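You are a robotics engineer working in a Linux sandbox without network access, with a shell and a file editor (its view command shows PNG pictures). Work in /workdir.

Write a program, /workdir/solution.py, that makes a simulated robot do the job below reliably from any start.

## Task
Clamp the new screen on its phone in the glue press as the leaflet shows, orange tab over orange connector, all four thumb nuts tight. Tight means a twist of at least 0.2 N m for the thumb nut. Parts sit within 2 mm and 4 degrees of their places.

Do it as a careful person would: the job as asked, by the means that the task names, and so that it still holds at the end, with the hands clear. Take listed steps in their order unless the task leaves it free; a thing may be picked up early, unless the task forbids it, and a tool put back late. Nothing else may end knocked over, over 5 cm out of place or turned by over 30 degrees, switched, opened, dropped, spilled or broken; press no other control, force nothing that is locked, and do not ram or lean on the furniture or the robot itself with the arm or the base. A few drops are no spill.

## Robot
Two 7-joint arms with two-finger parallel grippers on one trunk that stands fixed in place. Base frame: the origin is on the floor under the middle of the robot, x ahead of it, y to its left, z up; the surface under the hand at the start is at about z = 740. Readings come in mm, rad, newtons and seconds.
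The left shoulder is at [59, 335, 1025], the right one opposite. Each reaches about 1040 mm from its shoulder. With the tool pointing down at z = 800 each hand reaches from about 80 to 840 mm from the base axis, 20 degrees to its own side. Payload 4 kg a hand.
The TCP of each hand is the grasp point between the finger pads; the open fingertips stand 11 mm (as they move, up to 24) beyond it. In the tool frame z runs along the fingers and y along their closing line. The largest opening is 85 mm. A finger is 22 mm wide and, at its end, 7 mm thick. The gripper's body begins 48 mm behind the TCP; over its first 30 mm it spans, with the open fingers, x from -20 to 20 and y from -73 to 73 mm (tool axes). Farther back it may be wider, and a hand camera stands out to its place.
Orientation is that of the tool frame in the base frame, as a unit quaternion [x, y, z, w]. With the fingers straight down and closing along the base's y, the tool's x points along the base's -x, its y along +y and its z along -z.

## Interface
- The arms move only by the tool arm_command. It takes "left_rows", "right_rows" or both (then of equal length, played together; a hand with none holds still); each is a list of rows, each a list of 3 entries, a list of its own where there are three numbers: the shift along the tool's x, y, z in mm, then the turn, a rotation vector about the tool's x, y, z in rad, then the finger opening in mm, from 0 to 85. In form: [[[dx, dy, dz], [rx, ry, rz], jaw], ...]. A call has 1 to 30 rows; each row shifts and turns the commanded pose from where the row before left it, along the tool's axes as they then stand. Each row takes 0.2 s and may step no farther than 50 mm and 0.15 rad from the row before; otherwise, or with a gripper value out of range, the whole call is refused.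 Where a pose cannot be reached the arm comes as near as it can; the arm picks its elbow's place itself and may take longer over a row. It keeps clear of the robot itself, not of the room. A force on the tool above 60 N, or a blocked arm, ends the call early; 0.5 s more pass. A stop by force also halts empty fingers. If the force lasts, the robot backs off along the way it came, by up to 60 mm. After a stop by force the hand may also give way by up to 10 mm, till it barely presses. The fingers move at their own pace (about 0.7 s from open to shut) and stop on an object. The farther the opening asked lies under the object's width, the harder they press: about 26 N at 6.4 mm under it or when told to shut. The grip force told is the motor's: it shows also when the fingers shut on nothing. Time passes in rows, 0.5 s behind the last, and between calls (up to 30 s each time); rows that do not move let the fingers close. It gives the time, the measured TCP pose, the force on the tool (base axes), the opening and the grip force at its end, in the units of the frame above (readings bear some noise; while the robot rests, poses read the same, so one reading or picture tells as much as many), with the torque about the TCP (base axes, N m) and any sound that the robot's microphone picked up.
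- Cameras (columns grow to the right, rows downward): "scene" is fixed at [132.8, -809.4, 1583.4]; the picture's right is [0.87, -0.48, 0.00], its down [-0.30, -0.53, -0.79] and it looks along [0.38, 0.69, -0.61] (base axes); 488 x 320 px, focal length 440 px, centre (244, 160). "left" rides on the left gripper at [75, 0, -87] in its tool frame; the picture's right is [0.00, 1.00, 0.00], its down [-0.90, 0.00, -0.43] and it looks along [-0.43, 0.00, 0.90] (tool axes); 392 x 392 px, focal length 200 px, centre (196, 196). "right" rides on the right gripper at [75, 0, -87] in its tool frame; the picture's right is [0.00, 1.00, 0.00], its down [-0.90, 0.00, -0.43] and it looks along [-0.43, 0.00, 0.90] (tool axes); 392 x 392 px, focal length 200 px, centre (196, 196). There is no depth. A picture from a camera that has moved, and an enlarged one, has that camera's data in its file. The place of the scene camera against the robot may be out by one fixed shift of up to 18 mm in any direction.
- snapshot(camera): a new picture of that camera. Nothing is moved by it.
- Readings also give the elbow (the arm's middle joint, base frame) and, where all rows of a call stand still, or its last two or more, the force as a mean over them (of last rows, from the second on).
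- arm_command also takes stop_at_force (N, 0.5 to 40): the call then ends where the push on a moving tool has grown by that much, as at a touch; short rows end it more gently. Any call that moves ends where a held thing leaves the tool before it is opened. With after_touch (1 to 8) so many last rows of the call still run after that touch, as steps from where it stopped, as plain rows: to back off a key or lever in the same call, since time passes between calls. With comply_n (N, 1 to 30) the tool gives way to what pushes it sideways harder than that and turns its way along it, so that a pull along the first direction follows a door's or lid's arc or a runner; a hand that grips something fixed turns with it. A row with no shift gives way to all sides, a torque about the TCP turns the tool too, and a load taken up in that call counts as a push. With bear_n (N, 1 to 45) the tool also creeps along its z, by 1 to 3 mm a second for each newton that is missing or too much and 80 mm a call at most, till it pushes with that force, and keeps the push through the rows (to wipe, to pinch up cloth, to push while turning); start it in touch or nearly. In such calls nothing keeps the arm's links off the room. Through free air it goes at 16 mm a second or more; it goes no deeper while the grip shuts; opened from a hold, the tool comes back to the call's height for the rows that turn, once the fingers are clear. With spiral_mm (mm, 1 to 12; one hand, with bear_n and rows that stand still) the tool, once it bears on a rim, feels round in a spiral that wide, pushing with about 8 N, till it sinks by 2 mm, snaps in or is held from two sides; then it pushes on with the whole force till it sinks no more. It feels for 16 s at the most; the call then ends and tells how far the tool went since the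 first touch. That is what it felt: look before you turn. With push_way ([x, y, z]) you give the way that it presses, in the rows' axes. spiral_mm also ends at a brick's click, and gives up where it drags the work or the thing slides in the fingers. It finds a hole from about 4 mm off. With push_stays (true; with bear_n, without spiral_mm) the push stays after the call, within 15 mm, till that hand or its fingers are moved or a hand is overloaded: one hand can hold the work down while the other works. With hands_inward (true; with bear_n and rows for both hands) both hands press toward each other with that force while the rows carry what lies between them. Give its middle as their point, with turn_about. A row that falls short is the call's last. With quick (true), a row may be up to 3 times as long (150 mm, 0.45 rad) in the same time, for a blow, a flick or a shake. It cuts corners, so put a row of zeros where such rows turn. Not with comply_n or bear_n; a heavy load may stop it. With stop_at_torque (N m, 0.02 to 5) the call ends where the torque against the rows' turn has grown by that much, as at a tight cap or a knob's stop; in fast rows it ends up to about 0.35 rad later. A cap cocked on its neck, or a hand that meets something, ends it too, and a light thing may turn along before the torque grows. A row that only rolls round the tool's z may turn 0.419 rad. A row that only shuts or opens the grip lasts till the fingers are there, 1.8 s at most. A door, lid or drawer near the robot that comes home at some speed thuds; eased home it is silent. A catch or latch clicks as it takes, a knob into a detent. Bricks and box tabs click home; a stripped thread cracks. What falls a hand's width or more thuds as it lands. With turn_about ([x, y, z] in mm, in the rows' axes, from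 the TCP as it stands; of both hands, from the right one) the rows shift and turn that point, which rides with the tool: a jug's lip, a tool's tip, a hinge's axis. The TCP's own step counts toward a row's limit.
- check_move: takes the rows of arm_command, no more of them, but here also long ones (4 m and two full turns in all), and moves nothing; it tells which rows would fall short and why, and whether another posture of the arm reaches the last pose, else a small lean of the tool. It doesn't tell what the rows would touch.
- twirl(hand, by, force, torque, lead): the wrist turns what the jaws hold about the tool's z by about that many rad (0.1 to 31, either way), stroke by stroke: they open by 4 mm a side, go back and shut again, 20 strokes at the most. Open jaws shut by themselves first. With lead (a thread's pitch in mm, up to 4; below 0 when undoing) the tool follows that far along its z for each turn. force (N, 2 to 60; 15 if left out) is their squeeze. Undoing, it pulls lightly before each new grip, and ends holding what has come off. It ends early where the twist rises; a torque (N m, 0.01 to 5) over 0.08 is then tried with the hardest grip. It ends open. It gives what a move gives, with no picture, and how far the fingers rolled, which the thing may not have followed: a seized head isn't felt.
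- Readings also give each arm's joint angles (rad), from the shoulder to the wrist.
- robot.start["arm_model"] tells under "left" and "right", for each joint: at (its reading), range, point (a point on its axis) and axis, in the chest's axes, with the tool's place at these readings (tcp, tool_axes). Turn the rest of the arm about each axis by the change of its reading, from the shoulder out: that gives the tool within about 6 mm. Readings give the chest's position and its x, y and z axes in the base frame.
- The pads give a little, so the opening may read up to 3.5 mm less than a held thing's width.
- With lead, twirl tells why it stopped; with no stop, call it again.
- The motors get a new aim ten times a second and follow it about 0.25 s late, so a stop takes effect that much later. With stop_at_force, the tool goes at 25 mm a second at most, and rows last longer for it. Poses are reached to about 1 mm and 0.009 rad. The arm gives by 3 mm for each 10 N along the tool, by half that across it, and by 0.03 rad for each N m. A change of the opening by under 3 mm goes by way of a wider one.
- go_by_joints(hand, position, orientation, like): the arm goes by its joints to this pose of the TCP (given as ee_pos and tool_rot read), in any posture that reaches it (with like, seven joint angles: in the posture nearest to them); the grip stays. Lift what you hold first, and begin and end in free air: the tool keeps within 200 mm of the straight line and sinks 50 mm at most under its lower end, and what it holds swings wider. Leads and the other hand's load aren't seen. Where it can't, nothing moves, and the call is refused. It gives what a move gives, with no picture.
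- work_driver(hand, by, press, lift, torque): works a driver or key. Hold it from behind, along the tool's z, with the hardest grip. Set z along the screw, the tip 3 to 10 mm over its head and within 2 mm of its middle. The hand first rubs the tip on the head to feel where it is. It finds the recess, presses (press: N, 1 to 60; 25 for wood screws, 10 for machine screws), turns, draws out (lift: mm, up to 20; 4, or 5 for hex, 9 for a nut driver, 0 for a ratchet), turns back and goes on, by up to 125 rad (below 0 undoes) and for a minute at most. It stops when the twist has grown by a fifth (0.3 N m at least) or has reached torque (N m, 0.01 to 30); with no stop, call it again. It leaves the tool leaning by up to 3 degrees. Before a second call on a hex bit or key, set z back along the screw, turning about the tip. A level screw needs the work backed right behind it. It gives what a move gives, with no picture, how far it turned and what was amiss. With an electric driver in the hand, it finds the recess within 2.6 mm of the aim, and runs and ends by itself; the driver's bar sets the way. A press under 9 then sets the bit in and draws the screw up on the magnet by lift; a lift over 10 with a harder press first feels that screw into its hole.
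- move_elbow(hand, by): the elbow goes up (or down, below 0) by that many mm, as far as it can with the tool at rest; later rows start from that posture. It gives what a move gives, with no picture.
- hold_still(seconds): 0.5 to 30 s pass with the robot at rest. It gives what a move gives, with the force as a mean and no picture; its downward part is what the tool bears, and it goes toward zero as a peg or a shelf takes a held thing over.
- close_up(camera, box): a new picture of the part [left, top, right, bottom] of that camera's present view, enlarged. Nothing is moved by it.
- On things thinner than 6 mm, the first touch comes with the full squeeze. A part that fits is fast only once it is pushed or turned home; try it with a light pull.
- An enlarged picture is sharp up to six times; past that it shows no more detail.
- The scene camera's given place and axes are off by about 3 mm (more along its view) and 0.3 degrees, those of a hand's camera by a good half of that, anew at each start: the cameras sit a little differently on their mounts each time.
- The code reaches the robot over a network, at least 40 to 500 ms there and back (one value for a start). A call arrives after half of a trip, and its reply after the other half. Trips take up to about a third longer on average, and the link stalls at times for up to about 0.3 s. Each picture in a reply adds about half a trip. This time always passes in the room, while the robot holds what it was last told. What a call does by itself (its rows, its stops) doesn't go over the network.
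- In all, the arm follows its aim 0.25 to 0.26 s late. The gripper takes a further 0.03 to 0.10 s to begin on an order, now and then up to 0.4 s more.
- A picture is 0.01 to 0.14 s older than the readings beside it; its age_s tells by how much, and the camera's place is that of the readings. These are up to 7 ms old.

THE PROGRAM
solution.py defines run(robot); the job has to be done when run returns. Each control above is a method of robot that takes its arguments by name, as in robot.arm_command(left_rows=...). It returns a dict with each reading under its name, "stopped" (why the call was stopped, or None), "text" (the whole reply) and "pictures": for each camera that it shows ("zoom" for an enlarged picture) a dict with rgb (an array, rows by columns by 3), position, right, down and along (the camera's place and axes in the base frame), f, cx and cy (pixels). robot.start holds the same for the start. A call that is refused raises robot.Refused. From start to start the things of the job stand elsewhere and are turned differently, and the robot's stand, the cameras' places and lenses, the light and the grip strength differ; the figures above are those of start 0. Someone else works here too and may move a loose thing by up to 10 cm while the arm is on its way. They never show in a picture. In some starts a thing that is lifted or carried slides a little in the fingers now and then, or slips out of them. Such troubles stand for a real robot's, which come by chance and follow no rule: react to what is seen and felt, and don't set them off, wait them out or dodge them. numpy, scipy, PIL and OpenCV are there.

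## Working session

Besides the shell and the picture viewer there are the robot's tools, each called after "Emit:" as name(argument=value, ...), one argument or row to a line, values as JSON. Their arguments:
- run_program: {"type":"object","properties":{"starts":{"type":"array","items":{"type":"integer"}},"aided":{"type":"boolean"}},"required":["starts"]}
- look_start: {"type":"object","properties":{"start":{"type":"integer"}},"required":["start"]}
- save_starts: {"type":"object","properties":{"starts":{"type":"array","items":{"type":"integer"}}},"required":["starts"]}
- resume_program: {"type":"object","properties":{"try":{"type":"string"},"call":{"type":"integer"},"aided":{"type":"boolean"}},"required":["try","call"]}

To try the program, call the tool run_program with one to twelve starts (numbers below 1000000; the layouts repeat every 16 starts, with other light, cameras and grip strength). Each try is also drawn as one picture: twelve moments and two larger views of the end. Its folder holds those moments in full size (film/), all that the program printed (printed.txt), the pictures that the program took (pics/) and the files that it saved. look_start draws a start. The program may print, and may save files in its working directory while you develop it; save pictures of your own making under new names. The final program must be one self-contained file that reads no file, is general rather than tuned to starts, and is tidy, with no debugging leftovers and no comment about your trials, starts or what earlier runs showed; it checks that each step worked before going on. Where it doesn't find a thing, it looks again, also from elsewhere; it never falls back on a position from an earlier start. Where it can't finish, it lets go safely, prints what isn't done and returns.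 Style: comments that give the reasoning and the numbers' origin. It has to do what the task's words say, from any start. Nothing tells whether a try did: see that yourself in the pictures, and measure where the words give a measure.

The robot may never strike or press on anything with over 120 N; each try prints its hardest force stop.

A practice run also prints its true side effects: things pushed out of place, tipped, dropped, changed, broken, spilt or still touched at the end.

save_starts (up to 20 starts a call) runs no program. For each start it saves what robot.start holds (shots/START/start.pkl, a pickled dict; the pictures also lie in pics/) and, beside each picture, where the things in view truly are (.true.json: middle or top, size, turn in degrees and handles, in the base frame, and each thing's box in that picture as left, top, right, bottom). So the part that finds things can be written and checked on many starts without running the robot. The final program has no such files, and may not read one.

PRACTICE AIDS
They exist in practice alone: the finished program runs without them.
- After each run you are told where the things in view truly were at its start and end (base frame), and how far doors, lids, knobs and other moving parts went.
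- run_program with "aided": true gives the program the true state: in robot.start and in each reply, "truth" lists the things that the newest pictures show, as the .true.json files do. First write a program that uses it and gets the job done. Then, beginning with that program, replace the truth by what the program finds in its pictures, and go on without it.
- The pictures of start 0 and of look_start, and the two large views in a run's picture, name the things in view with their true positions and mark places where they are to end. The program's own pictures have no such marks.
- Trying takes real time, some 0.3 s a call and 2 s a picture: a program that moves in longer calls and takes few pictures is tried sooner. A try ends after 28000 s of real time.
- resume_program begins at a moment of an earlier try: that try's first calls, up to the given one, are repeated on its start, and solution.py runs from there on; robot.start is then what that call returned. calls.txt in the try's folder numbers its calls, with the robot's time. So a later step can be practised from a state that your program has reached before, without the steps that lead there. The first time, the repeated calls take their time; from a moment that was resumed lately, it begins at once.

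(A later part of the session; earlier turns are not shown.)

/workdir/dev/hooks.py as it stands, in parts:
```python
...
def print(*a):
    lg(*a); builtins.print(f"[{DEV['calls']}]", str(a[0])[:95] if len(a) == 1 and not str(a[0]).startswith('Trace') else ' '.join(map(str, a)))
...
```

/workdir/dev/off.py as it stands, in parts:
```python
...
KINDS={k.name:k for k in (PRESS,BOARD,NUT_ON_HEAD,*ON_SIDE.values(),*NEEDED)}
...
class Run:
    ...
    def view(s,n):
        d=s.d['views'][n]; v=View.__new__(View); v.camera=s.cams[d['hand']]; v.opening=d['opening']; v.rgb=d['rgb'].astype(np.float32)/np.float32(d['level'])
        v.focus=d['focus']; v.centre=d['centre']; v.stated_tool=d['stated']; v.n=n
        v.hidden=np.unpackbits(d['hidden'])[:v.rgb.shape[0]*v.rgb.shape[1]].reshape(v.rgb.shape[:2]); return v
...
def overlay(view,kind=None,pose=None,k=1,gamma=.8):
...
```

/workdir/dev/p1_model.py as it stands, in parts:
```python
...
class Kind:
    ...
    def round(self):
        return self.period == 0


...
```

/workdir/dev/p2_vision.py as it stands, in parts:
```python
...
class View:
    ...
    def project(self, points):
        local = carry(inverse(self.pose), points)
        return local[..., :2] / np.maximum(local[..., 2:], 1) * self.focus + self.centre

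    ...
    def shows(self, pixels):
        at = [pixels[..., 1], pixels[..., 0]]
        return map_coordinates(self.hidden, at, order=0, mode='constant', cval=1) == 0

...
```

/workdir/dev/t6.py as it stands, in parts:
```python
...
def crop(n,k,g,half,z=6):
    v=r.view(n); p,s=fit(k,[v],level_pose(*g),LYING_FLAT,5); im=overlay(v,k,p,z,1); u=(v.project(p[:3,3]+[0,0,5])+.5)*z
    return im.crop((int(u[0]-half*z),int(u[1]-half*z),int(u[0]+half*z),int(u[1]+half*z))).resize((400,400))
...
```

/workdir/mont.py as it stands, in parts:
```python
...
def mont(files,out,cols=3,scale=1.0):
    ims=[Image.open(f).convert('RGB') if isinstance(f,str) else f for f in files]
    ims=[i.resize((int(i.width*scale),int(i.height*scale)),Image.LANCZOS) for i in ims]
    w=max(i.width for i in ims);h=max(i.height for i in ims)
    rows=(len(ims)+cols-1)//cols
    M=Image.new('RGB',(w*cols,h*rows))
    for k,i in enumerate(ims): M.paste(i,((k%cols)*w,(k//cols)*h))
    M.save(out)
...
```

Emit:
run_program(
  starts=[146,148,149,150,153,157],
)

```text
start 146: the program ran to its end; ended at 731 s after 367 calls; force stops 0; side effects: none; picture: runs/034_start146/film.png
truly, at the start (base frame, mm): phone mould middle [538.0, 186.0, 745.0], turned 161.0 degrees; open phone middle [653.0, 344.0, 757.0], turned -99.0 degrees; replacement screen middle [564.0, 357.0, 754.0], turned -99.0 degrees; pressure pad middle [497.0, 66.0, 744.0], turned 77.0 degrees; press plate middle [737.0, -134.0, 756.0], turned -61.0 degrees; rubber buffer middle [787.0, 72.0, 745.0], turned 71.0 degrees; rubber buffer middle [503.0, -152.0, 745.0], turned 96.0 degrees; rubber buffer middle [588.0, -72.0, 745.0], turned 147.0 degrees; rubber buffer middle [599.0, -205.0, 745.0],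 turned 146.0 degrees; thumb nut middle [770.0, 117.0, 747.0], turned 91.0 degrees; thumb nut middle [607.0, 0.0, 747.0], turned 136.0 degrees; thumb nut middle [503.0, -102.0, 747.0], turned 35.0 degrees; thumb nut middle [608.0, -131.0, 747.0], turned -92.0 degrees; screen parts board middle [653.0, 344.0, 746.0], turned -99.0 degrees
truly, at the end (base frame, mm): phone mould middle [538.0, 186.0, 745.0], turned 161.0 degrees; open phone middle [653.0, 344.0, 757.0], turned -99.0 degrees; replacement screen middle [564.0, 357.0, 754.0], turned -99.0 degrees; pressure pad middle [497.0, 66.0, 744.0], turned 77.0 degrees; press plate middle [737.0, -134.0, 756.0], turned -61.0 degrees; rubber buffer middle [503.0, -152.0, 745.0], turned 96.0 degrees; rubber buffer middle [588.0, -72.0, 745.0], turned 147.0 degrees; rubber buffer middle [599.0, -205.0, 745.0], turned 146.0 degrees; thumb nut middle [770.0, 117.0, 747.0], turned 91.0 degrees; thumb nut middle [607.0, 0.0, 747.0], turned 136.0 degrees; thumb nut middle [548.0, -131.0, 747.0], turned 52.0 degrees; thumb nut middle [608.0, -131.0, 747.0], turned -92.0 degrees; screen parts board middle [653.0, 344.0, 746.0], turned -99.0 degrees; loan phone middle [728.0, -425.0, 814.0], turned -90.0 degrees
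[67]   lay right False 25.7 25.7 True dz 0.9
[76]   lay right False 24.3 24.3 True dz 1.8
[89]   seen [('thumb nut', [532.0, -41.0])]
[91]   turn_over
[96] right: the nut on its head has been moved
[108]   seen [('nut on its side', [723.0, 55.0])]
[112] right: the thumb nut is no longer where it was
[123]   seen [('thumb nut', [523.0, -110.0])]
[126]   turn_over
[176]   took thumb nut [530. -41.]
[209]   lay right False 25.3 25.3 True dz 11.8
[222]   seen [('nut on its side', [548.0, -131.0])]
[226]   push nut on its side yaw -59 [ 14. -33.]
[241]   seen [('thumb nut', [560.0, -148.0])]
[250]   took thumb nut [ 560. -148.]
[280]   lay right False 24.1 24.1 True dz -1.1
[289]   lay right False 24.1 24.1 True dz 0.4
[302]   seen [('thumb nut', [530.0, -38.0])]
[304]   turn_over
[362]   took thumb nut [ 548. -131.]
[367] The screen is clamped on its phone, with all four thumb nuts tight.
[367] END call 367 t 731 real 1152

start 148: the program ran to its end; ended at 781 s after 364 calls; force stops 0; side effects: none; picture: runs/034_start148/film.png
truly, at the start (base frame, mm): phone mould middle [678.0, 367.0, 750.0], turned -105.0 degrees; open phone middle [595.0, 254.0, 757.0], turned -75.0 degrees; replacement screen middle [508.0, 230.0, 754.0], turned -75.0 degrees; pressure pad middle [448.0, -70.0, 744.0], turned 92.0 degrees; press plate middle [617.0, -174.0, 756.0], turned -89.0 degrees; rubber buffer middle [449.0, -216.0, 745.0], turned -180.0 degrees; rubber buffer middle [723.0, -179.0, 745.0], turned 147.0 degrees; rubber buffer middle [477.0, 30.0, 745.0], turned 31.0 degrees; rubber buffer middle [704.0, 38.0, 745.0], turned -74.0 degrees; thumb nut middle [728.0, 83.0, 747.0], turned -121.0 degrees; thumb nut middle [469.0, -281.0,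 747.0], turned -111.0 degrees; thumb nut middle [512.0, -26.0, 747.0], turned -167.0 degrees; thumb nut middle [522.0, -288.0, 747.0], turned -157.0 degrees; screen parts board middle [595.0, 254.0, 746.0], turned -75.0 degrees; loan phone middle [678.0, -475.0, 814.0], turned -90.0 degrees; loan phone middle [726.0, -475.0, 814.0], turned -90.0 degrees
truly, at the end (base frame, mm): phone mould middle [678.0, 367.0, 750.0], turned -105.0 degrees; open phone middle [595.0, 254.0, 757.0], turned -75.0 degrees; replacement screen middle [508.0, 230.0, 754.0], turned -75.0 degrees; pressure pad middle [448.0, -70.0, 744.0], turned 92.0 degrees; press plate middle [617.0, -174.0, 756.0], turned -89.0 degrees; rubber buffer middle [449.0, -216.0, 745.0], turned -180.0 degrees; rubber buffer middle [723.0, -179.0, 745.0], turned 147.0 degrees; rubber buffer middle [477.0, 30.0, 745.0], turned 31.0 degrees; rubber buffer middle [704.0, 38.0, 745.0], turned -74.0 degrees; thumb nut middle [728.0, 83.0, 747.0], turned -121.0 degrees; thumb nut middle [469.0, -281.0, 747.0], turned -111.0 degrees; thumb nut middle [461.0, 107.0, 747.0], turned 172.0 degrees; thumb nut middle [522.0, -288.0, 747.0], turned -157.0 degrees; screen parts board middle [595.0, 254.0, 746.0], turned -75.0 degrees; loan phone middle [678.0, -475.0, 814.0], turned -90.0 degrees; loan phone middle [726.0, -475.0, 814.0], turned -90.0 degrees
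[65]   lay left False 24.1 24.1 True dz 1.9
[74]   lay left False 24.1 24.1 True dz 1.7
[87]   seen [('thumb nut', [452.0, 89.0])]
[92]   turn_over
[145]   took thumb nut [ 499. -180.]
[183]   lay left False 24.1 24.1 True dz 1.4
[197]   seen [('nut on its side', [452.0, 90.0])]
[201]   push nut on its side yaw 60 [25. 25.]
[217]   seen [('thumb nut', [463.0, 109.0])]
[226]   took thumb nut [463. 110.]
[261]   lay right False 26.1 26.1 True dz 0.3
[270]   lay right False 24.3 24.3 True dz 0.0
[283]   seen [('thumb nut', [502.0, -180.0])]
[286]   turn_over
[319] right: the left arm was stopped in row 1 (left hand): the arm was blocked (upper arm on somethi
[332]   seen [('nut on its side', [450.0, 87.0])]
[336]   push nut on its side yaw 60 [25. 25.]
[351]   seen [('thumb nut', [462.0, 107.0])]
[359]   took thumb nut [462. 107.]
[364] The screen is clamped on its phone, with all four thumb nuts tight.
[364] END call 364 t 781 real 1178

start 149: the program ran to its end; ended at 530 s after 249 calls; force stops 0; side effects: none; picture: runs/034_start149/film.png
truly, at the start (base frame, mm): phone mould middle [770.0, 280.0, 751.0], turned -114.0 degrees; open phone middle [668.0, 286.0, 757.0], turned -79.0 degrees; replacement screen middle [580.0, 268.0, 754.0], turned -79.0 degrees; pressure pad middle [600.0, -16.0, 744.0], turned 69.0 degrees; press plate middle [668.0, -163.0, 756.0], turned -94.0 degrees; rubber buffer middle [811.0, 60.0, 745.0], turned -70.0 degrees; rubber buffer middle [574.0, -212.0, 745.0], turned -81.0 degrees; rubber buffer middle [608.0, 125.0, 745.0], turned -24.0 degrees; rubber buffer middle [527.0, -193.0, 745.0], turned -35.0 degrees; thumb nut middle [775.0, -211.0, 747.0], turned -156.0 degrees; thumb nut middle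 [554.0, -110.0, 747.0], turned -58.0 degrees; thumb nut middle [560.0, -256.0, 747.0], turned 23.0 degrees; thumb nut middle [672.0, -299.0, 747.0], turned 100.0 degrees; screen parts board middle [668.0, 286.0, 746.0], turned -79.0 degrees; loan phone middle [778.0, -475.0, 814.0], turned -90.0 degrees
truly, at the end (base frame, mm): phone mould middle [770.0, 280.0, 751.0], turned -114.0 degrees; open phone middle [668.0, 286.0, 757.0], turned -79.0 degrees; replacement screen middle [580.0, 268.0, 754.0], turned -79.0 degrees; pressure pad middle [600.0, -16.0, 744.0], turned 69.0 degrees; press plate middle [668.0, -163.0, 756.0], turned -94.0 degrees; rubber buffer middle [811.0, 60.0, 745.0], turned -70.0 degrees; rubber buffer middle [574.0, -212.0, 745.0], turned -81.0 degrees; rubber buffer middle [608.0, 125.0, 745.0], turned -24.0 degrees; rubber buffer middle [527.0, -193.0, 745.0], turned -35.0 degrees; thumb nut middle [775.0, -211.0, 747.0], turned -156.0 degrees; thumb nut middle [515.0, 65.0, 752.0], turned 180.0 degrees; thumb nut middle [560.0, -256.0, 747.0], turned 23.0 degrees; thumb nut middle [672.0, -299.0, 747.0], turned 100.0 degrees; loan phone middle [778.0, -475.0, 814.0], turned -90.0 degrees; loan phone middle [826.0, -475.0, 814.0], turned -90.0 degrees; loan phone middle [874.0, -475.0, 814.0], turned -90.0 degrees
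[62] lay: the left arm was stopped in row 11 (left hand): the arm was blocked (upper arm on somethin
[64] lay: the left arm was stopped in row 2 (left hand): the arm was blocked (upper arm on something
[77]   seen [('nut on its side', [773.0, 5.0])]
[77]   push nut on its side yaw 72 None
[77] lay: the nut on its side cannot be gripped where it lies
[88]   seen [('thumb nut', [551.0, 110.0])]
[125]   lay left False 26.0 26.0 True dz 0.8
[134]   lay left False 23.9 23.9 True dz 1.7
[149]   seen [('thumb nut', [542.0, 42.0])]
[161]   took thumb nut [541.  41.]
[173] lay: the thumb nut has slipped in the fingers
[189]   seen [('thumb nut', [550.0, 122.0])]
[217] lay: the left arm was stopped in row 11 (left hand): the arm was blocked (upper arm on somethin
[231]   seen [('nut on its side', [515.0, 68.0])]
[237] lay: a finger has met something beside the nut on its side
[249]   seen [('nut on its side', [516.0, 68.0])]
[249] 
KeyError: 'given up'

[249] END call 249 t 529 real 927

start 150: the program ran to its end; ended at 738 s after 371 calls; force stops 0; side effects: none; picture: runs/034_start150/film.png
truly, at the start (base frame, mm): phone mould middle [706.0, 247.0, 751.0], turned 110.0 degrees; open phone middle [605.0, 304.0, 757.0], turned -96.0 degrees; replacement screen middle [515.0, 313.0, 754.0], turned -96.0 degrees; pressure pad middle [463.0, 108.0, 744.0], turned 112.0 degrees; press plate middle [645.0, -181.0, 756.0], turned -59.0 degrees; rubber buffer middle [622.0, 152.0, 745.0], turned 132.0 degrees; rubber buffer middle [492.0, -157.0, 745.0], turned -47.0 degrees; rubber buffer middle [760.0, -110.0, 745.0], turned -156.0 degrees; rubber buffer middle [449.0, -292.0, 745.0], turned 151.0 degrees; thumb nut middle [753.0, -10.0,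 747.0], turned 162.0 degrees; thumb nut middle [753.0, 56.0, 747.0], turned 124.0 degrees; thumb nut middle [475.0, -29.0, 747.0], turned -96.0 degrees; thumb nut middle [527.0, -245.0, 747.0], turned 25.0 degrees; screen parts board middle [605.0, 304.0, 746.0], turned -96.0 degrees
truly, at the end (base frame, mm): phone mould middle [706.0, 247.0, 751.0], turned 110.0 degrees; open phone middle [605.0, 304.0, 757.0], turned -96.0 degrees; replacement screen middle [515.0, 313.0, 754.0], turned -96.0 degrees; pressure pad middle [463.0, 108.0, 744.0], turned 112.0 degrees; press plate middle [645.0, -181.0, 756.0], turned -59.0 degrees; rubber buffer middle [622.0, 152.0, 745.0], turned 132.0 degrees; rubber buffer middle [492.0, -157.0, 745.0], turned -47.0 degrees; rubber buffer middle [760.0, -110.0, 745.0], turned -156.0 degrees; rubber buffer middle [449.0, -292.0, 745.0], turned 151.0 degrees; thumb nut middle [451.0, -100.0, 747.0], turned 7.0 degrees; thumb nut middle [527.0, -245.0, 747.0], turned 25.0 degrees; screen parts board middle [605.0, 304.0, 746.0], turned -96.0 degrees; loan phone middle [678.0, -475.0, 814.0], turned -90.0 degrees; loan phone middle [726.0, -475.0, 814.0], turned -90.0 degrees
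[35] lay: the thumb nut has been moved
[47]   seen [('thumb nut', [437.0, -77.0])]
[76]   lay right False 25.5 25.5 True dz 1.1
[85]   lay right False 24.0 24.0 True dz 2.6
[98]   seen [('nut on its side', [676.0, 96.0])]
[102] right: the thumb nut is no longer where it was
[113]   seen [('thumb nut', [520.0, -90.0])]
[115]   turn_over
[164]   took thumb nut [ 449. -101.]
[194]   lay right False 26.0 26.0 True dz 0.6
[207]   seen [('nut on its side', [521.0, -93.0])]
[210]   push nut on its side yaw 134 [-25.  25.]
[225]   seen [('thumb nut', [505.0, -77.0])]
[232]   took thumb nut [504. -77.]
[244] lay: the thumb nut has slipped in the fingers
[260]   seen [('thumb nut', [461.0, -220.0])]
[290]   lay right False 26.0 26.0 True dz 0.8
[299]   lay right False 24.0 24.0 True dz 0.2
[312]   seen [('thumb nut', [523.0, -90.0])]
[315]   turn_over
[366]   took thumb nut [ 451. -101.]
[371] The screen is clamped on its phone, with all four thumb nuts tight.
[371] END call 371 t 738 real 1097

start 153: the program ran to its end; ended at 706 s after 348 calls; force stops 0; side effects: none; picture: runs/034_start153/film.png
truly, at the start (base frame, mm): phone mould middle [754.0, 262.0, 751.0], turned 73.0 degrees; open phone middle [640.0, 260.0, 757.0], turned -111.0 degrees; replacement screen middle [556.0, 292.0, 754.0], turned -111.0 degrees; pressure pad middle [511.0, 30.0, 744.0], turned -50.0 degrees; press plate middle [741.0, -158.0, 756.0], turned -95.0 degrees; rubber buffer middle [543.0, -145.0, 745.0], turned -6.0 degrees; rubber buffer middle [546.0, -186.0, 745.0], turned 102.0 degrees; rubber buffer middle [496.0, -116.0, 745.0], turned 38.0 degrees; rubber buffer middle [535.0, -96.0, 745.0], turned -76.0 degrees; thumb nut middle [761.0, -49.0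, 747.0], turned 29.0 degrees; thumb nut middle [669.0, -266.0, 747.0], turned 16.0 degrees; thumb nut middle [609.0, -213.0, 747.0], turned 135.0 degrees; thumb nut middle [634.0, -130.0, 747.0], turned -113.0 degrees; loan phone middle [728.0, -475.0, 814.0], turned -90.0 degrees; screen parts board middle [640.0, 260.0, 746.0], turned -111.0 degrees; loan phone middle [776.0, -475.0, 814.0], turned -90.0 degrees
truly, at the end (base frame, mm): phone mould middle [754.0, 262.0, 751.0], turned 73.0 degrees; open phone middle [640.0, 260.0, 757.0], turned -111.0 degrees; replacement screen middle [556.0, 292.0, 754.0], turned -111.0 degrees; pressure pad middle [511.0, 30.0, 744.0], turned -50.0 degrees; press plate middle [741.0, -158.0, 756.0], turned -95.0 degrees; rubber buffer middle [543.0, -145.0, 745.0], turned -6.0 degrees; rubber buffer middle [546.0, -186.0, 745.0], turned 102.0 degrees; rubber buffer middle [496.0, -116.0, 745.0], turned 38.0 degrees; rubber buffer middle [535.0, -96.0, 745.0], turned -76.0 degrees; thumb nut middle [761.0, -49.0, 747.0], turned 29.0 degrees; thumb nut middle [669.0, -266.0, 747.0], turned 16.0 degrees; thumb nut middle [609.0, -213.0, 747.0], turned 135.0 degrees; thumb nut middle [561.0, 101.0, 747.0], turned 28.0 degrees; screen parts board middle [640.0, 260.0, 746.0], turned -111.0 degrees; loan phone middle [728.0, -475.0, 814.0], turned -90.0 degrees; loan phone middle [776.0, -475.0, 814.0], turned -90.0 degrees
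[59]   lay left False 24.1 24.1 True dz 0.1
[68]   lay left False 24.1 24.1 True dz 2.7
[81]   seen [('thumb nut', [532.0, 151.0])]
[84]   turn_over
[88] right: the nut on its head has been moved
[100]   seen [('thumb nut', [483.0, 196.0])]
[103]   turn_over
[126] right: the left arm was stopped in row 9 (left hand): the arm was blocked (upper arm on somethi
[137]   seen [('thumb nut', [520.0, 140.0])]
[140]   turn_over
[194]   took thumb nut [489. -60.]
[225]   lay left False 25.9 25.9 True dz 1.2
[239]   seen [('nut on its side', [526.0, 152.0])]
[242]   push nut on its side yaw 71 [-0. 36.]
[258]   seen [('thumb nut', [532.0, 175.0])]
[265]   took thumb nut [532. 174.]
[278] lay: the thumb nut has slipped in the fingers
[294]   seen [('thumb nut', [560.0, 101.0])]
[304] lay: the thumb nut has slipped in the fingers
[320]   seen [('thumb nut', [510.0, 160.0])]
[332] lay: the thumb nut has slipped in the fingers
[348]   seen [('thumb nut', [561.0, 102.0])]
[348] 
KeyError: 'given up'

[348] END call 348 t 706 real 1065

start 157: the program ran to its end; ended at 859 s after 451 calls; force stops 0; side effects: none; picture: runs/034_start157/film.png
truly, at the start (base frame, mm): phone mould middle [619.0, 405.0, 750.0], turned -46.0 degrees; open phone middle [504.0, 316.0, 757.0], turned -93.0 degrees; replacement screen middle [414.0, 320.0, 754.0], turned -93.0 degrees; pressure pad middle [387.0, -54.0, 744.0], turned -137.0 degrees; press plate middle [590.0, -137.0, 756.0], turned 76.0 degrees; rubber buffer middle [344.0, 58.0, 745.0], turned -68.0 degrees; rubber buffer middle [534.0, -268.0, 745.0], turned 19.0 degrees; rubber buffer middle [481.0, -92.0, 745.0], turned -34.0 degrees; rubber buffer middle [443.0, -304.0, 745.0], turned -164.0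 degrees; thumb nut middle [353.0, -224.0, 747.0], turned 105.0 degrees; thumb nut middle [390.0, -273.0, 747.0], turned 81.0 degrees; thumb nut middle [476.0, -241.0, 747.0], turned 37.0 degrees; thumb nut middle [417.0, -196.0, 747.0], turned -116.0 degrees; loan phone middle [578.0, -475.0, 814.0], turned -90.0 degrees; loan phone middle [626.0, -475.0, 814.0], turned -90.0 degrees; loan phone middle [674.0, -475.0, 814.0], turned -90.0 degrees
truly, at the end (base frame, mm): phone mould middle [619.0, 405.0, 750.0], turned -46.0 degrees; open phone middle [504.0, 316.0, 757.0], turned -93.0 degrees; replacement screen middle [414.0, 320.0, 754.0], turned -93.0 degrees; pressure pad middle [387.0, -54.0, 744.0], turned -137.0 degrees; press plate middle [590.0, -137.0, 756.0], turned 76.0 degrees; rubber buffer middle [344.0, 58.0, 745.0], turned -68.0 degrees; rubber buffer middle [534.0, -268.0, 745.0], turned 19.0 degrees; rubber buffer middle [481.0, -92.0, 745.0], turned -34.0 degrees; rubber buffer middle [443.0, -304.0, 745.0], turned -164.0 degrees; thumb nut middle [353.0, -224.0, 747.0], turned 105.0 degrees; thumb nut middle [390.0, -273.0, 747.0], turned 81.0 degrees; thumb nut middle [476.0, -241.0, 747.0], turned 37.0 degrees; thumb nut middle [471.0, -161.0, 747.0], turned 19.0 degrees; screen parts board middle [504.0, 316.0, 746.0], turned -93.0 degrees; loan phone middle [578.0, -475.0, 814.0], turned -90.0 degrees; loan phone middle [626.0, -475.0, 814.0], turned -90.0 degrees
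[39] lay: the thumb nut has been moved
[51]   seen [('thumb nut', [469.0, -208.0])]
[82] lay: the left arm was stopped in row 8 (left hand): the arm was blocked (upper arm on something
[95]   seen [('thumb nut', [419.0, 95.0])]
[128]   lay left False 24.4 24.4 True dz 0.6
[137]   lay left False 24.0 24.0 True dz 2.0
[150]   seen [('thumb nut', [401.0, 171.0])]
[158]   took thumb nut [401. 171.]
[190]   lay right False 25.9 25.9 True dz 1.0
[203]   seen [('nut on its side', [468.0, -163.0])]
[206]   push nut on its side yaw -45 [ 26. -25.]
[221]   seen [('thumb nut', [481.0, -177.0])]
[228]   took thumb nut [ 481. -177.]
[263] lay: the left arm was stopped in row 9 (left hand): the arm was blocked (upper arm on something
[277]   seen [('thumb nut', [394.0, 132.0])]
[306]   lay right False 25.9 25.9 True dz 0.9
[315]   lay right False 23.9 23.9 True dz 2.2
[328]   seen [('thumb nut', [474.0, -160.0])]
[331]   turn_over
[378] right: the thumb nut is not in the fingers
[391]   seen [('thumb nut', [404.0, 149.0])]
[394]   turn_over
[446]   took thumb nut [ 471. -160.]
[451] The screen is clamped on its phone, with all four thumb nuts tight.
[451] END call 451 t 859 real 1234
```

```bash
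cd /workdir; for s in 148 149 153 157; do echo "== $s"; grep -m1 " wall " runs/034_start$s/log.txt | sed 's/.*wall/wall/'; grep -B4 "arm was blocked" runs/034_start$s/log.txt | grep "^    #" | sed -E "s/ t[0-9.]+//; s/\{\} //; s/ w[0-9.]+ g[-0-9.]+//; s/ T\[[^]]*\]//; s/ +/ /g; s/stopped in row//; s/\(left hand\): the arm was//" | cut -c1-175 | head -8; done
```

```text
== 148
wall 498.0
 #315 arm_co l n11 p[459.9 103. 798.7] F[-1.2 1.6 -2. ] el[ 393. 439. 1255.] q7 -1.319 {'the left upper arm leant on something, up to 33 N': '', 'hardest press of base, trunk 
 #316 arm_co l n6 {'stop_at_force': 6.0} p[460. 103.5 772.3] F[-0.9 -0.1 0.1] el[ 405. 438. 1241.] q7 -1.299 {'the left upper arm leant on something, up to 44 N': '', 'hardest
 #317 arm_co l n7 {'stop_at_force': 3.0} p[459.9 104.5 767. ] F[ 0.2 -0.4 0.1] el[ 408. 437. 1235.] q7 -1.292 {'the left upper arm leant on something, up to 44 N': '', 'hardes
 #318 arm_co l n1 p[459.9 104. 766.8] F[-0.4 0.3 0.6] el[ 408. 437. 1235.] q7 -1.29 {'the left upper arm leant on something, up to 44 N': '', 'hardest press of base, trunk or 
 #319 arm_co l n1 p[454.9 98.6 772.9] F[ 0. 1.3 -0.7] el[ 404. 427. 1243.] q7 -1.257  1  blocked (upper arm on something outside); the commanded pose is now {'the left upper a
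== 149
wall 499.0
 #58 arm_co l n2 p[546.7 67. 797.3] F[0.3 0.5 0.5] el[ 331. 86. 1234.] q7 0.784 
 #59 arm_co l n11 {'stop_at_force': 4} p[546.6 67.2 765. ] F[ 0.7 0.3 -0.2] el[ 336. 77. 1216.] q7 0.757 
 #60 arm_co l n1 p[546.6 67. 766.3] F[ 0. -0.2 2.2] el[ 336. 81. 1217.] q7 0.759 
 #61 arm_co l n1 p[546.7 65.9 795.3] F[-0.6 0.7 -0.5] el[ 334. 84. 1233.] q7 0.785 
 #62 arm_co l n11 p[552.7 87.7 792.5] F[ 0.1 1.2 -1.3] el[ 413. 439. 1224.] q7 1.616  11  blocked (upper arm on something outside); the commanded pose is now {'the left upper 
 #63 arm_co l n1 p[552. 86.3 793.4] F[-0.6 0.6 0.2] el[ 413. 436. 1222.] q7 1.618 {'the left upper arm leant on something, up to 19 N': '', 'stops so far': 1}
 #64 arm_co l n2 p[549.4 84.8 806.5] F[-0.6 -0.7 -0.6] el[ 406. 438. 1236.] q7 1.6  2  blocked (upper arm on something outside); the commanded pose is now {'the left upper arm
 #213 arm_co l n2 p[546.7 51.2 798.3] F[ 0.1 -0.8 0.8] el[ 332. 81. 1230.] q7 0.78 {'stops so far': 2}
== 153
wall 502.0
 #122 arm_co l n1 p[519.8 139.7 765.4] F[0.5 0.2 0.5] el[ 328. 202. 1320.] q7 0.112 
 #123 arm_co l n1 p[519.2 138.9 786.7] F[ 1.1 0.4 -0.6] el[ 318. 202. 1334.] q7 0.106 
 #125 arm_co l n2 p[518.2 139.1 862.7] F[ 0.6 -0.8 -0.4] el[ 283. 222. 1364.] q7 0.086 
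 #126 arm_co l n9 p[521. 137.3 873.9] F[ 0.2 -0.4 0.4] el[ 349. 424. 1312.] q7 1.663  9  blocked (upper arm on something outside); the commanded pose is now {'the left upper a
== 157
wall 498.0
 #78 arm_co l n2 p[394.7 141.2 796.8] F[0.1 0. 0.7] el[ 302. 149. 1316.] q7 0.321 
 #79 arm_co l n10 {'stop_at_force': 4} p[394. 140.8 767.8] F[ 0.5 0.8 -0.6] el[ 314. 136. 1297.] q7 0.253 
 #80 arm_co l n1 p[394. 140.8 767.9] F[ 0.5 1.5 -0.6] el[ 314. 136. 1297.] q7 0.253 
 #81 arm_co l n1 p[394.1 141.5 797.1] F[-0.6 -0.2 0.4] el[ 306. 153. 1317.] q7 0.312 
 #82 arm_co l n8 p[401. 154. 796.4] F[ 0.5 -0.4 -0.2] el[ 349. 431. 1313.] q7 1.23  8  blocked (upper arm on something outside); the commanded pose is now {'the left upper arm
 #259 arm_co l n2 p[395.5 142.7 794. ] F[-0.5 0.2 0.7] el[ 235. 100. 1331.] q7 0.534 {'hardest press of base, trunk or arm so far': '34 N', 'stops so far': 1}
 #260 arm_co l n10 {'stop_at_force': 4} p[395. 141.7 765.4] F[-0.4 0.1 -0.2] el[ 238. 80. 1312.] q7 0.501 {'hardest press of base, trunk or arm so far': '34 N', 'stops so far'
 #261 arm_co l n1 p[395. 141.5 765.9] F[ 0.1 -0.1 -0.2] el[ 245. 83. 1314.] q7 0.501 {'hardest press of base, trunk or arm so far': '34 N', 'stops so far': 1}
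```

```bash
cd /workdir/dev; cat > t38.py <<'E'
from off import *
ims=[]
for s,rng in ((149,(149,174)),(157,(150,159)),(153,(265,279)),(153,(294,305)),(150,(232,245))):
    r=Run(f'034_start{s}')
    ns=sorted(n for n in r.d['views'] if rng[0]<n<rng[1])
    for n in ns[:1]+ns[-2:]:
        L=[l for l in r.log if l['views'][-1]==n]; print(s,n,[(l['kind'][:7],round(float(l['share']),2)) for l in L])
        l=L[-1]; ims.append(overlay(r.view(n),KINDS[l['kind']],l['pose'],1,gamma=1).resize((260,260)))
mont(ims,'/workdir/pics/m1.png',5,1)
E
python3 t38.py
```

```text
149 153 [('thumb n', 0.98), ('nut on ', 0.44), ('nut on ', 0.48)]
149 168 [('thumb n', 0.99), ('thumb n', 1.0)]
149 173 [('thumb n', 0.48)]
157 153 [('thumb n', 1.0), ('nut on ', 0.38), ('nut on ', 0.5)]
157 153 [('thumb n', 1.0), ('nut on ', 0.38), ('nut on ', 0.5)]
157 155 [('thumb n', 0.99), ('thumb n', 0.98)]
153 270 [('thumb n', 0.98), ('nut on ', 0.42), ('nut on ', 0.49)]
153 272 [('thumb n', 0.98), ('thumb n', 0.98)]
153 278 [('thumb n', 0.48)]
153 297 [('thumb n', 0.98), ('nut on ', 0.43), ('nut on ', 0.49)]
153 299 [('thumb n', 0.99), ('thumb n', 1.0)]
153 304 [('thumb n', 0.54)]
150 237 [('thumb n', 1.0), ('nut on ', 0.44), ('nut on ', 0.5)]
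150 239 [('thumb n', 1.0), ('thumb n', 1.0)]
150 244 [('thumb n', 0.43)]
```

View /workdir/pics/m1.png

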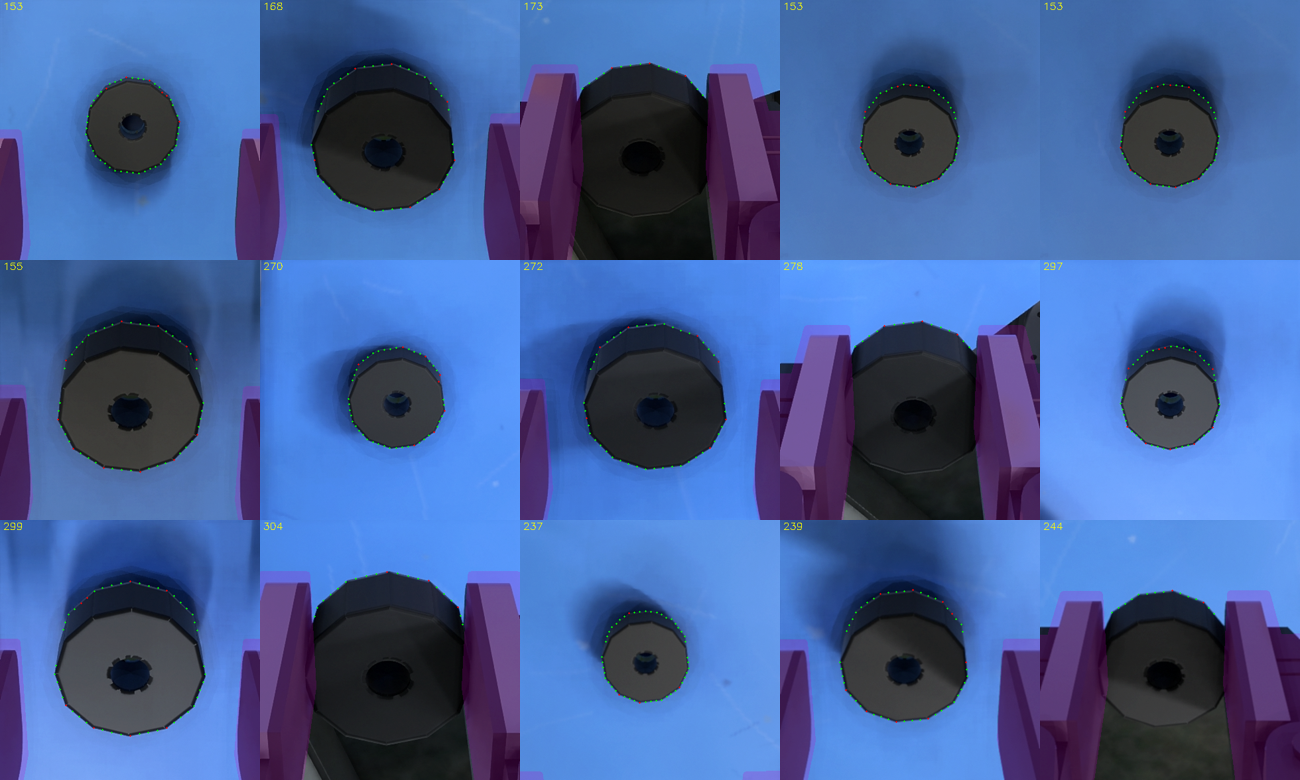

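```bash
cd /workdir/dev; cat > t39.py <<'E'
from off import *
ims=[]
for s,rng,xy in ((146,(96,109),(523,-110)),(150,(86,99),(520,-90)),(149,(64,78),(551,110))):
    r=Run(f'034_start{s}')
    L=[l for l in r.log if rng[0]<l['views'][-1]<rng[1] and len(l['views'])==3]
    print(s,[(l['kind'][-4:],round(float(l['share']),2),int(l['pose'][2,3])) for l in L if np.hypot(*(l['pose'][:2,3]-xy))<20][:9])
    print('   others',sorted([(round(float(l['share']),2),l['kind'][-4:],l['pose'][:3,3].round().astype(int).tolist()) for l in L if np.hypot(*(l['pose'][:2,3]-xy))>20])[::-1][:3])
    for n in sorted({n for l in L for n in l['views']}):
        v=r.view(n); p=v.project(np.array([*xy,748.]))
        if v.shows(p[None])[0]:
            x,y=p.round().astype(int); ims.append(overlay(v,gamma=1).crop((x-30,y-30,x+30,y+30)).resize((180,180),Image.BICUBIC))
r=Run('034_start149'); print(sorted(n for n in r.d['views'] if 60<n<90))
mont(ims,'/workdir/pics/m1.png',7,1)
E
python3 t39.py; grep -n "TROUBLE the thumb nut is not in" -B14 /workdir/runs/034_start157/log.txt | sed -E "s/ t[0-9.]+//; s/\{\} //; s/ T\[[^]]*\]//; s/ +/ /g; s/ el\[.*//" | cut -c1-130
```

```text
146 [('side', 0.27, 739), ('side', 0.24, 739), ('side', 0.22, 739), ('side', 0.25, 739), ('side', 0.24, 739), ('side', 0.25, 739), ('side', 0.21, 739), ('side', 0.23, 739), ('side', 0.24, 739)]
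   others [(0.64, 'side', [723, 55, 752]), (0.62, 'side', [724, 58, 752]), (0.62, 'side', [723, 147, 752])]
150 [('side', 0.44, 739), ('side', 0.49, 739), ('side', 0.46, 739), ('side', 0.52, 739), ('side', 0.54, 739), ('side', 0.47, 739), ('side', 0.34, 739), ('side', 0.35, 739), ('side', 0.46, 739)]
   others [(0.58, 'side', [676, 96, 752]), (0.56, 'side', [676, 96, 752]), (0.47, 'side', [676, 96, 752])]
149 [('side', 0.14, 739), ('side', 0.19, 739), ('side', 0.26, 739), ('side', 0.35, 739), ('side', 0.29, 739), ('side', 0.3, 739), ('side', 0.23, 739), ('side', 0.21, 739), ('side', 0.41, 739)]
   others [(0.6, 'side', [773, 5, 752]), (0.6, 'side', [773, 5, 752]), (0.58, 'side', [774, 92, 752])]
[69, 70, 72, 73, 76, 77, 80, 81, 84, 85, 87, 88]
1201- #365 move_e l n0 {'hand': 'left', 'by': 25.21685730287217} p[403.4 213.9 895.6] w36.1 g0.0 F[ 0.1 -0.6 0.3]
1202- #366 arm_co l n1 p[403.8 204.9 892.3] w36.1 g0.0 F[0.7 0. 0.7]
1203- #367 move_e l n0 {'hand': 'left', 'by': 24.409304662123333} p[404.2 206.4 890.6] w36.1 g0.1 F[-0.3 -0.4 0.1]
1204- #368 arm_co l n4 p[407.7 177.3 870.6] w36.1 g0.0 F[0. 0.1 0.9]
1205- #369 move_e l n0 {'hand': 'left', 'by': 18.90526906665043} p[407.3 177.7 870.2] w36.1 g0.0 F[-0.2 -0.5 -0.6]
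1206- #370 arm_co l n1 p[407.6 170.9 864.5] w36.1 g0.1 F[-0.2 0.3 -1. ]
1207- #371 move_e l n0 {'hand': 'left', 'by': 21.08501425485658} p[407.6 170.2 864.9] w36.1 g0.1 F[ 0.5 -0.2 0.1]
1208- #372 arm_co l n1 p[408.7 163.5 860.4] w36.1 g0.1 F[-0.5 -0.1 -0.1]
1209- #373 arm_co l n2 p[409. 158.6 793.6] w36.1 g0.1 F[ 0.7 -0.5 1.1]
1210- #374 arm_co l n10 {'stop_at_force': 4} p[406.6 158.7 771.8] w36.1 g0.1 F[0.4 0.3 0.1]
1211- #375 move_e l n0 {'hand': 'left', 'by': 21.062646925673498} p[406.8 158.9 771.9] w36.1 g0.0 F[-0.1 -0.3 0.7]
1212- #376 arm_co l n1 p[406.9 158.3 772.9] w36.1 g0.1 F[ 0.4 0. -0.7]
1213- #377 arm_co l n1 p[407. 158.6 773.1] w17.4 g0.0 F[-0.2 -0.8 0.2]
1214- #378 arm_co l n1 p[406. 158.9 802.3] w17.4 g0.1 F[-0.8 0. -0.5]
1215: TROUBLE the thumb nut is not in the fingers call 378
```

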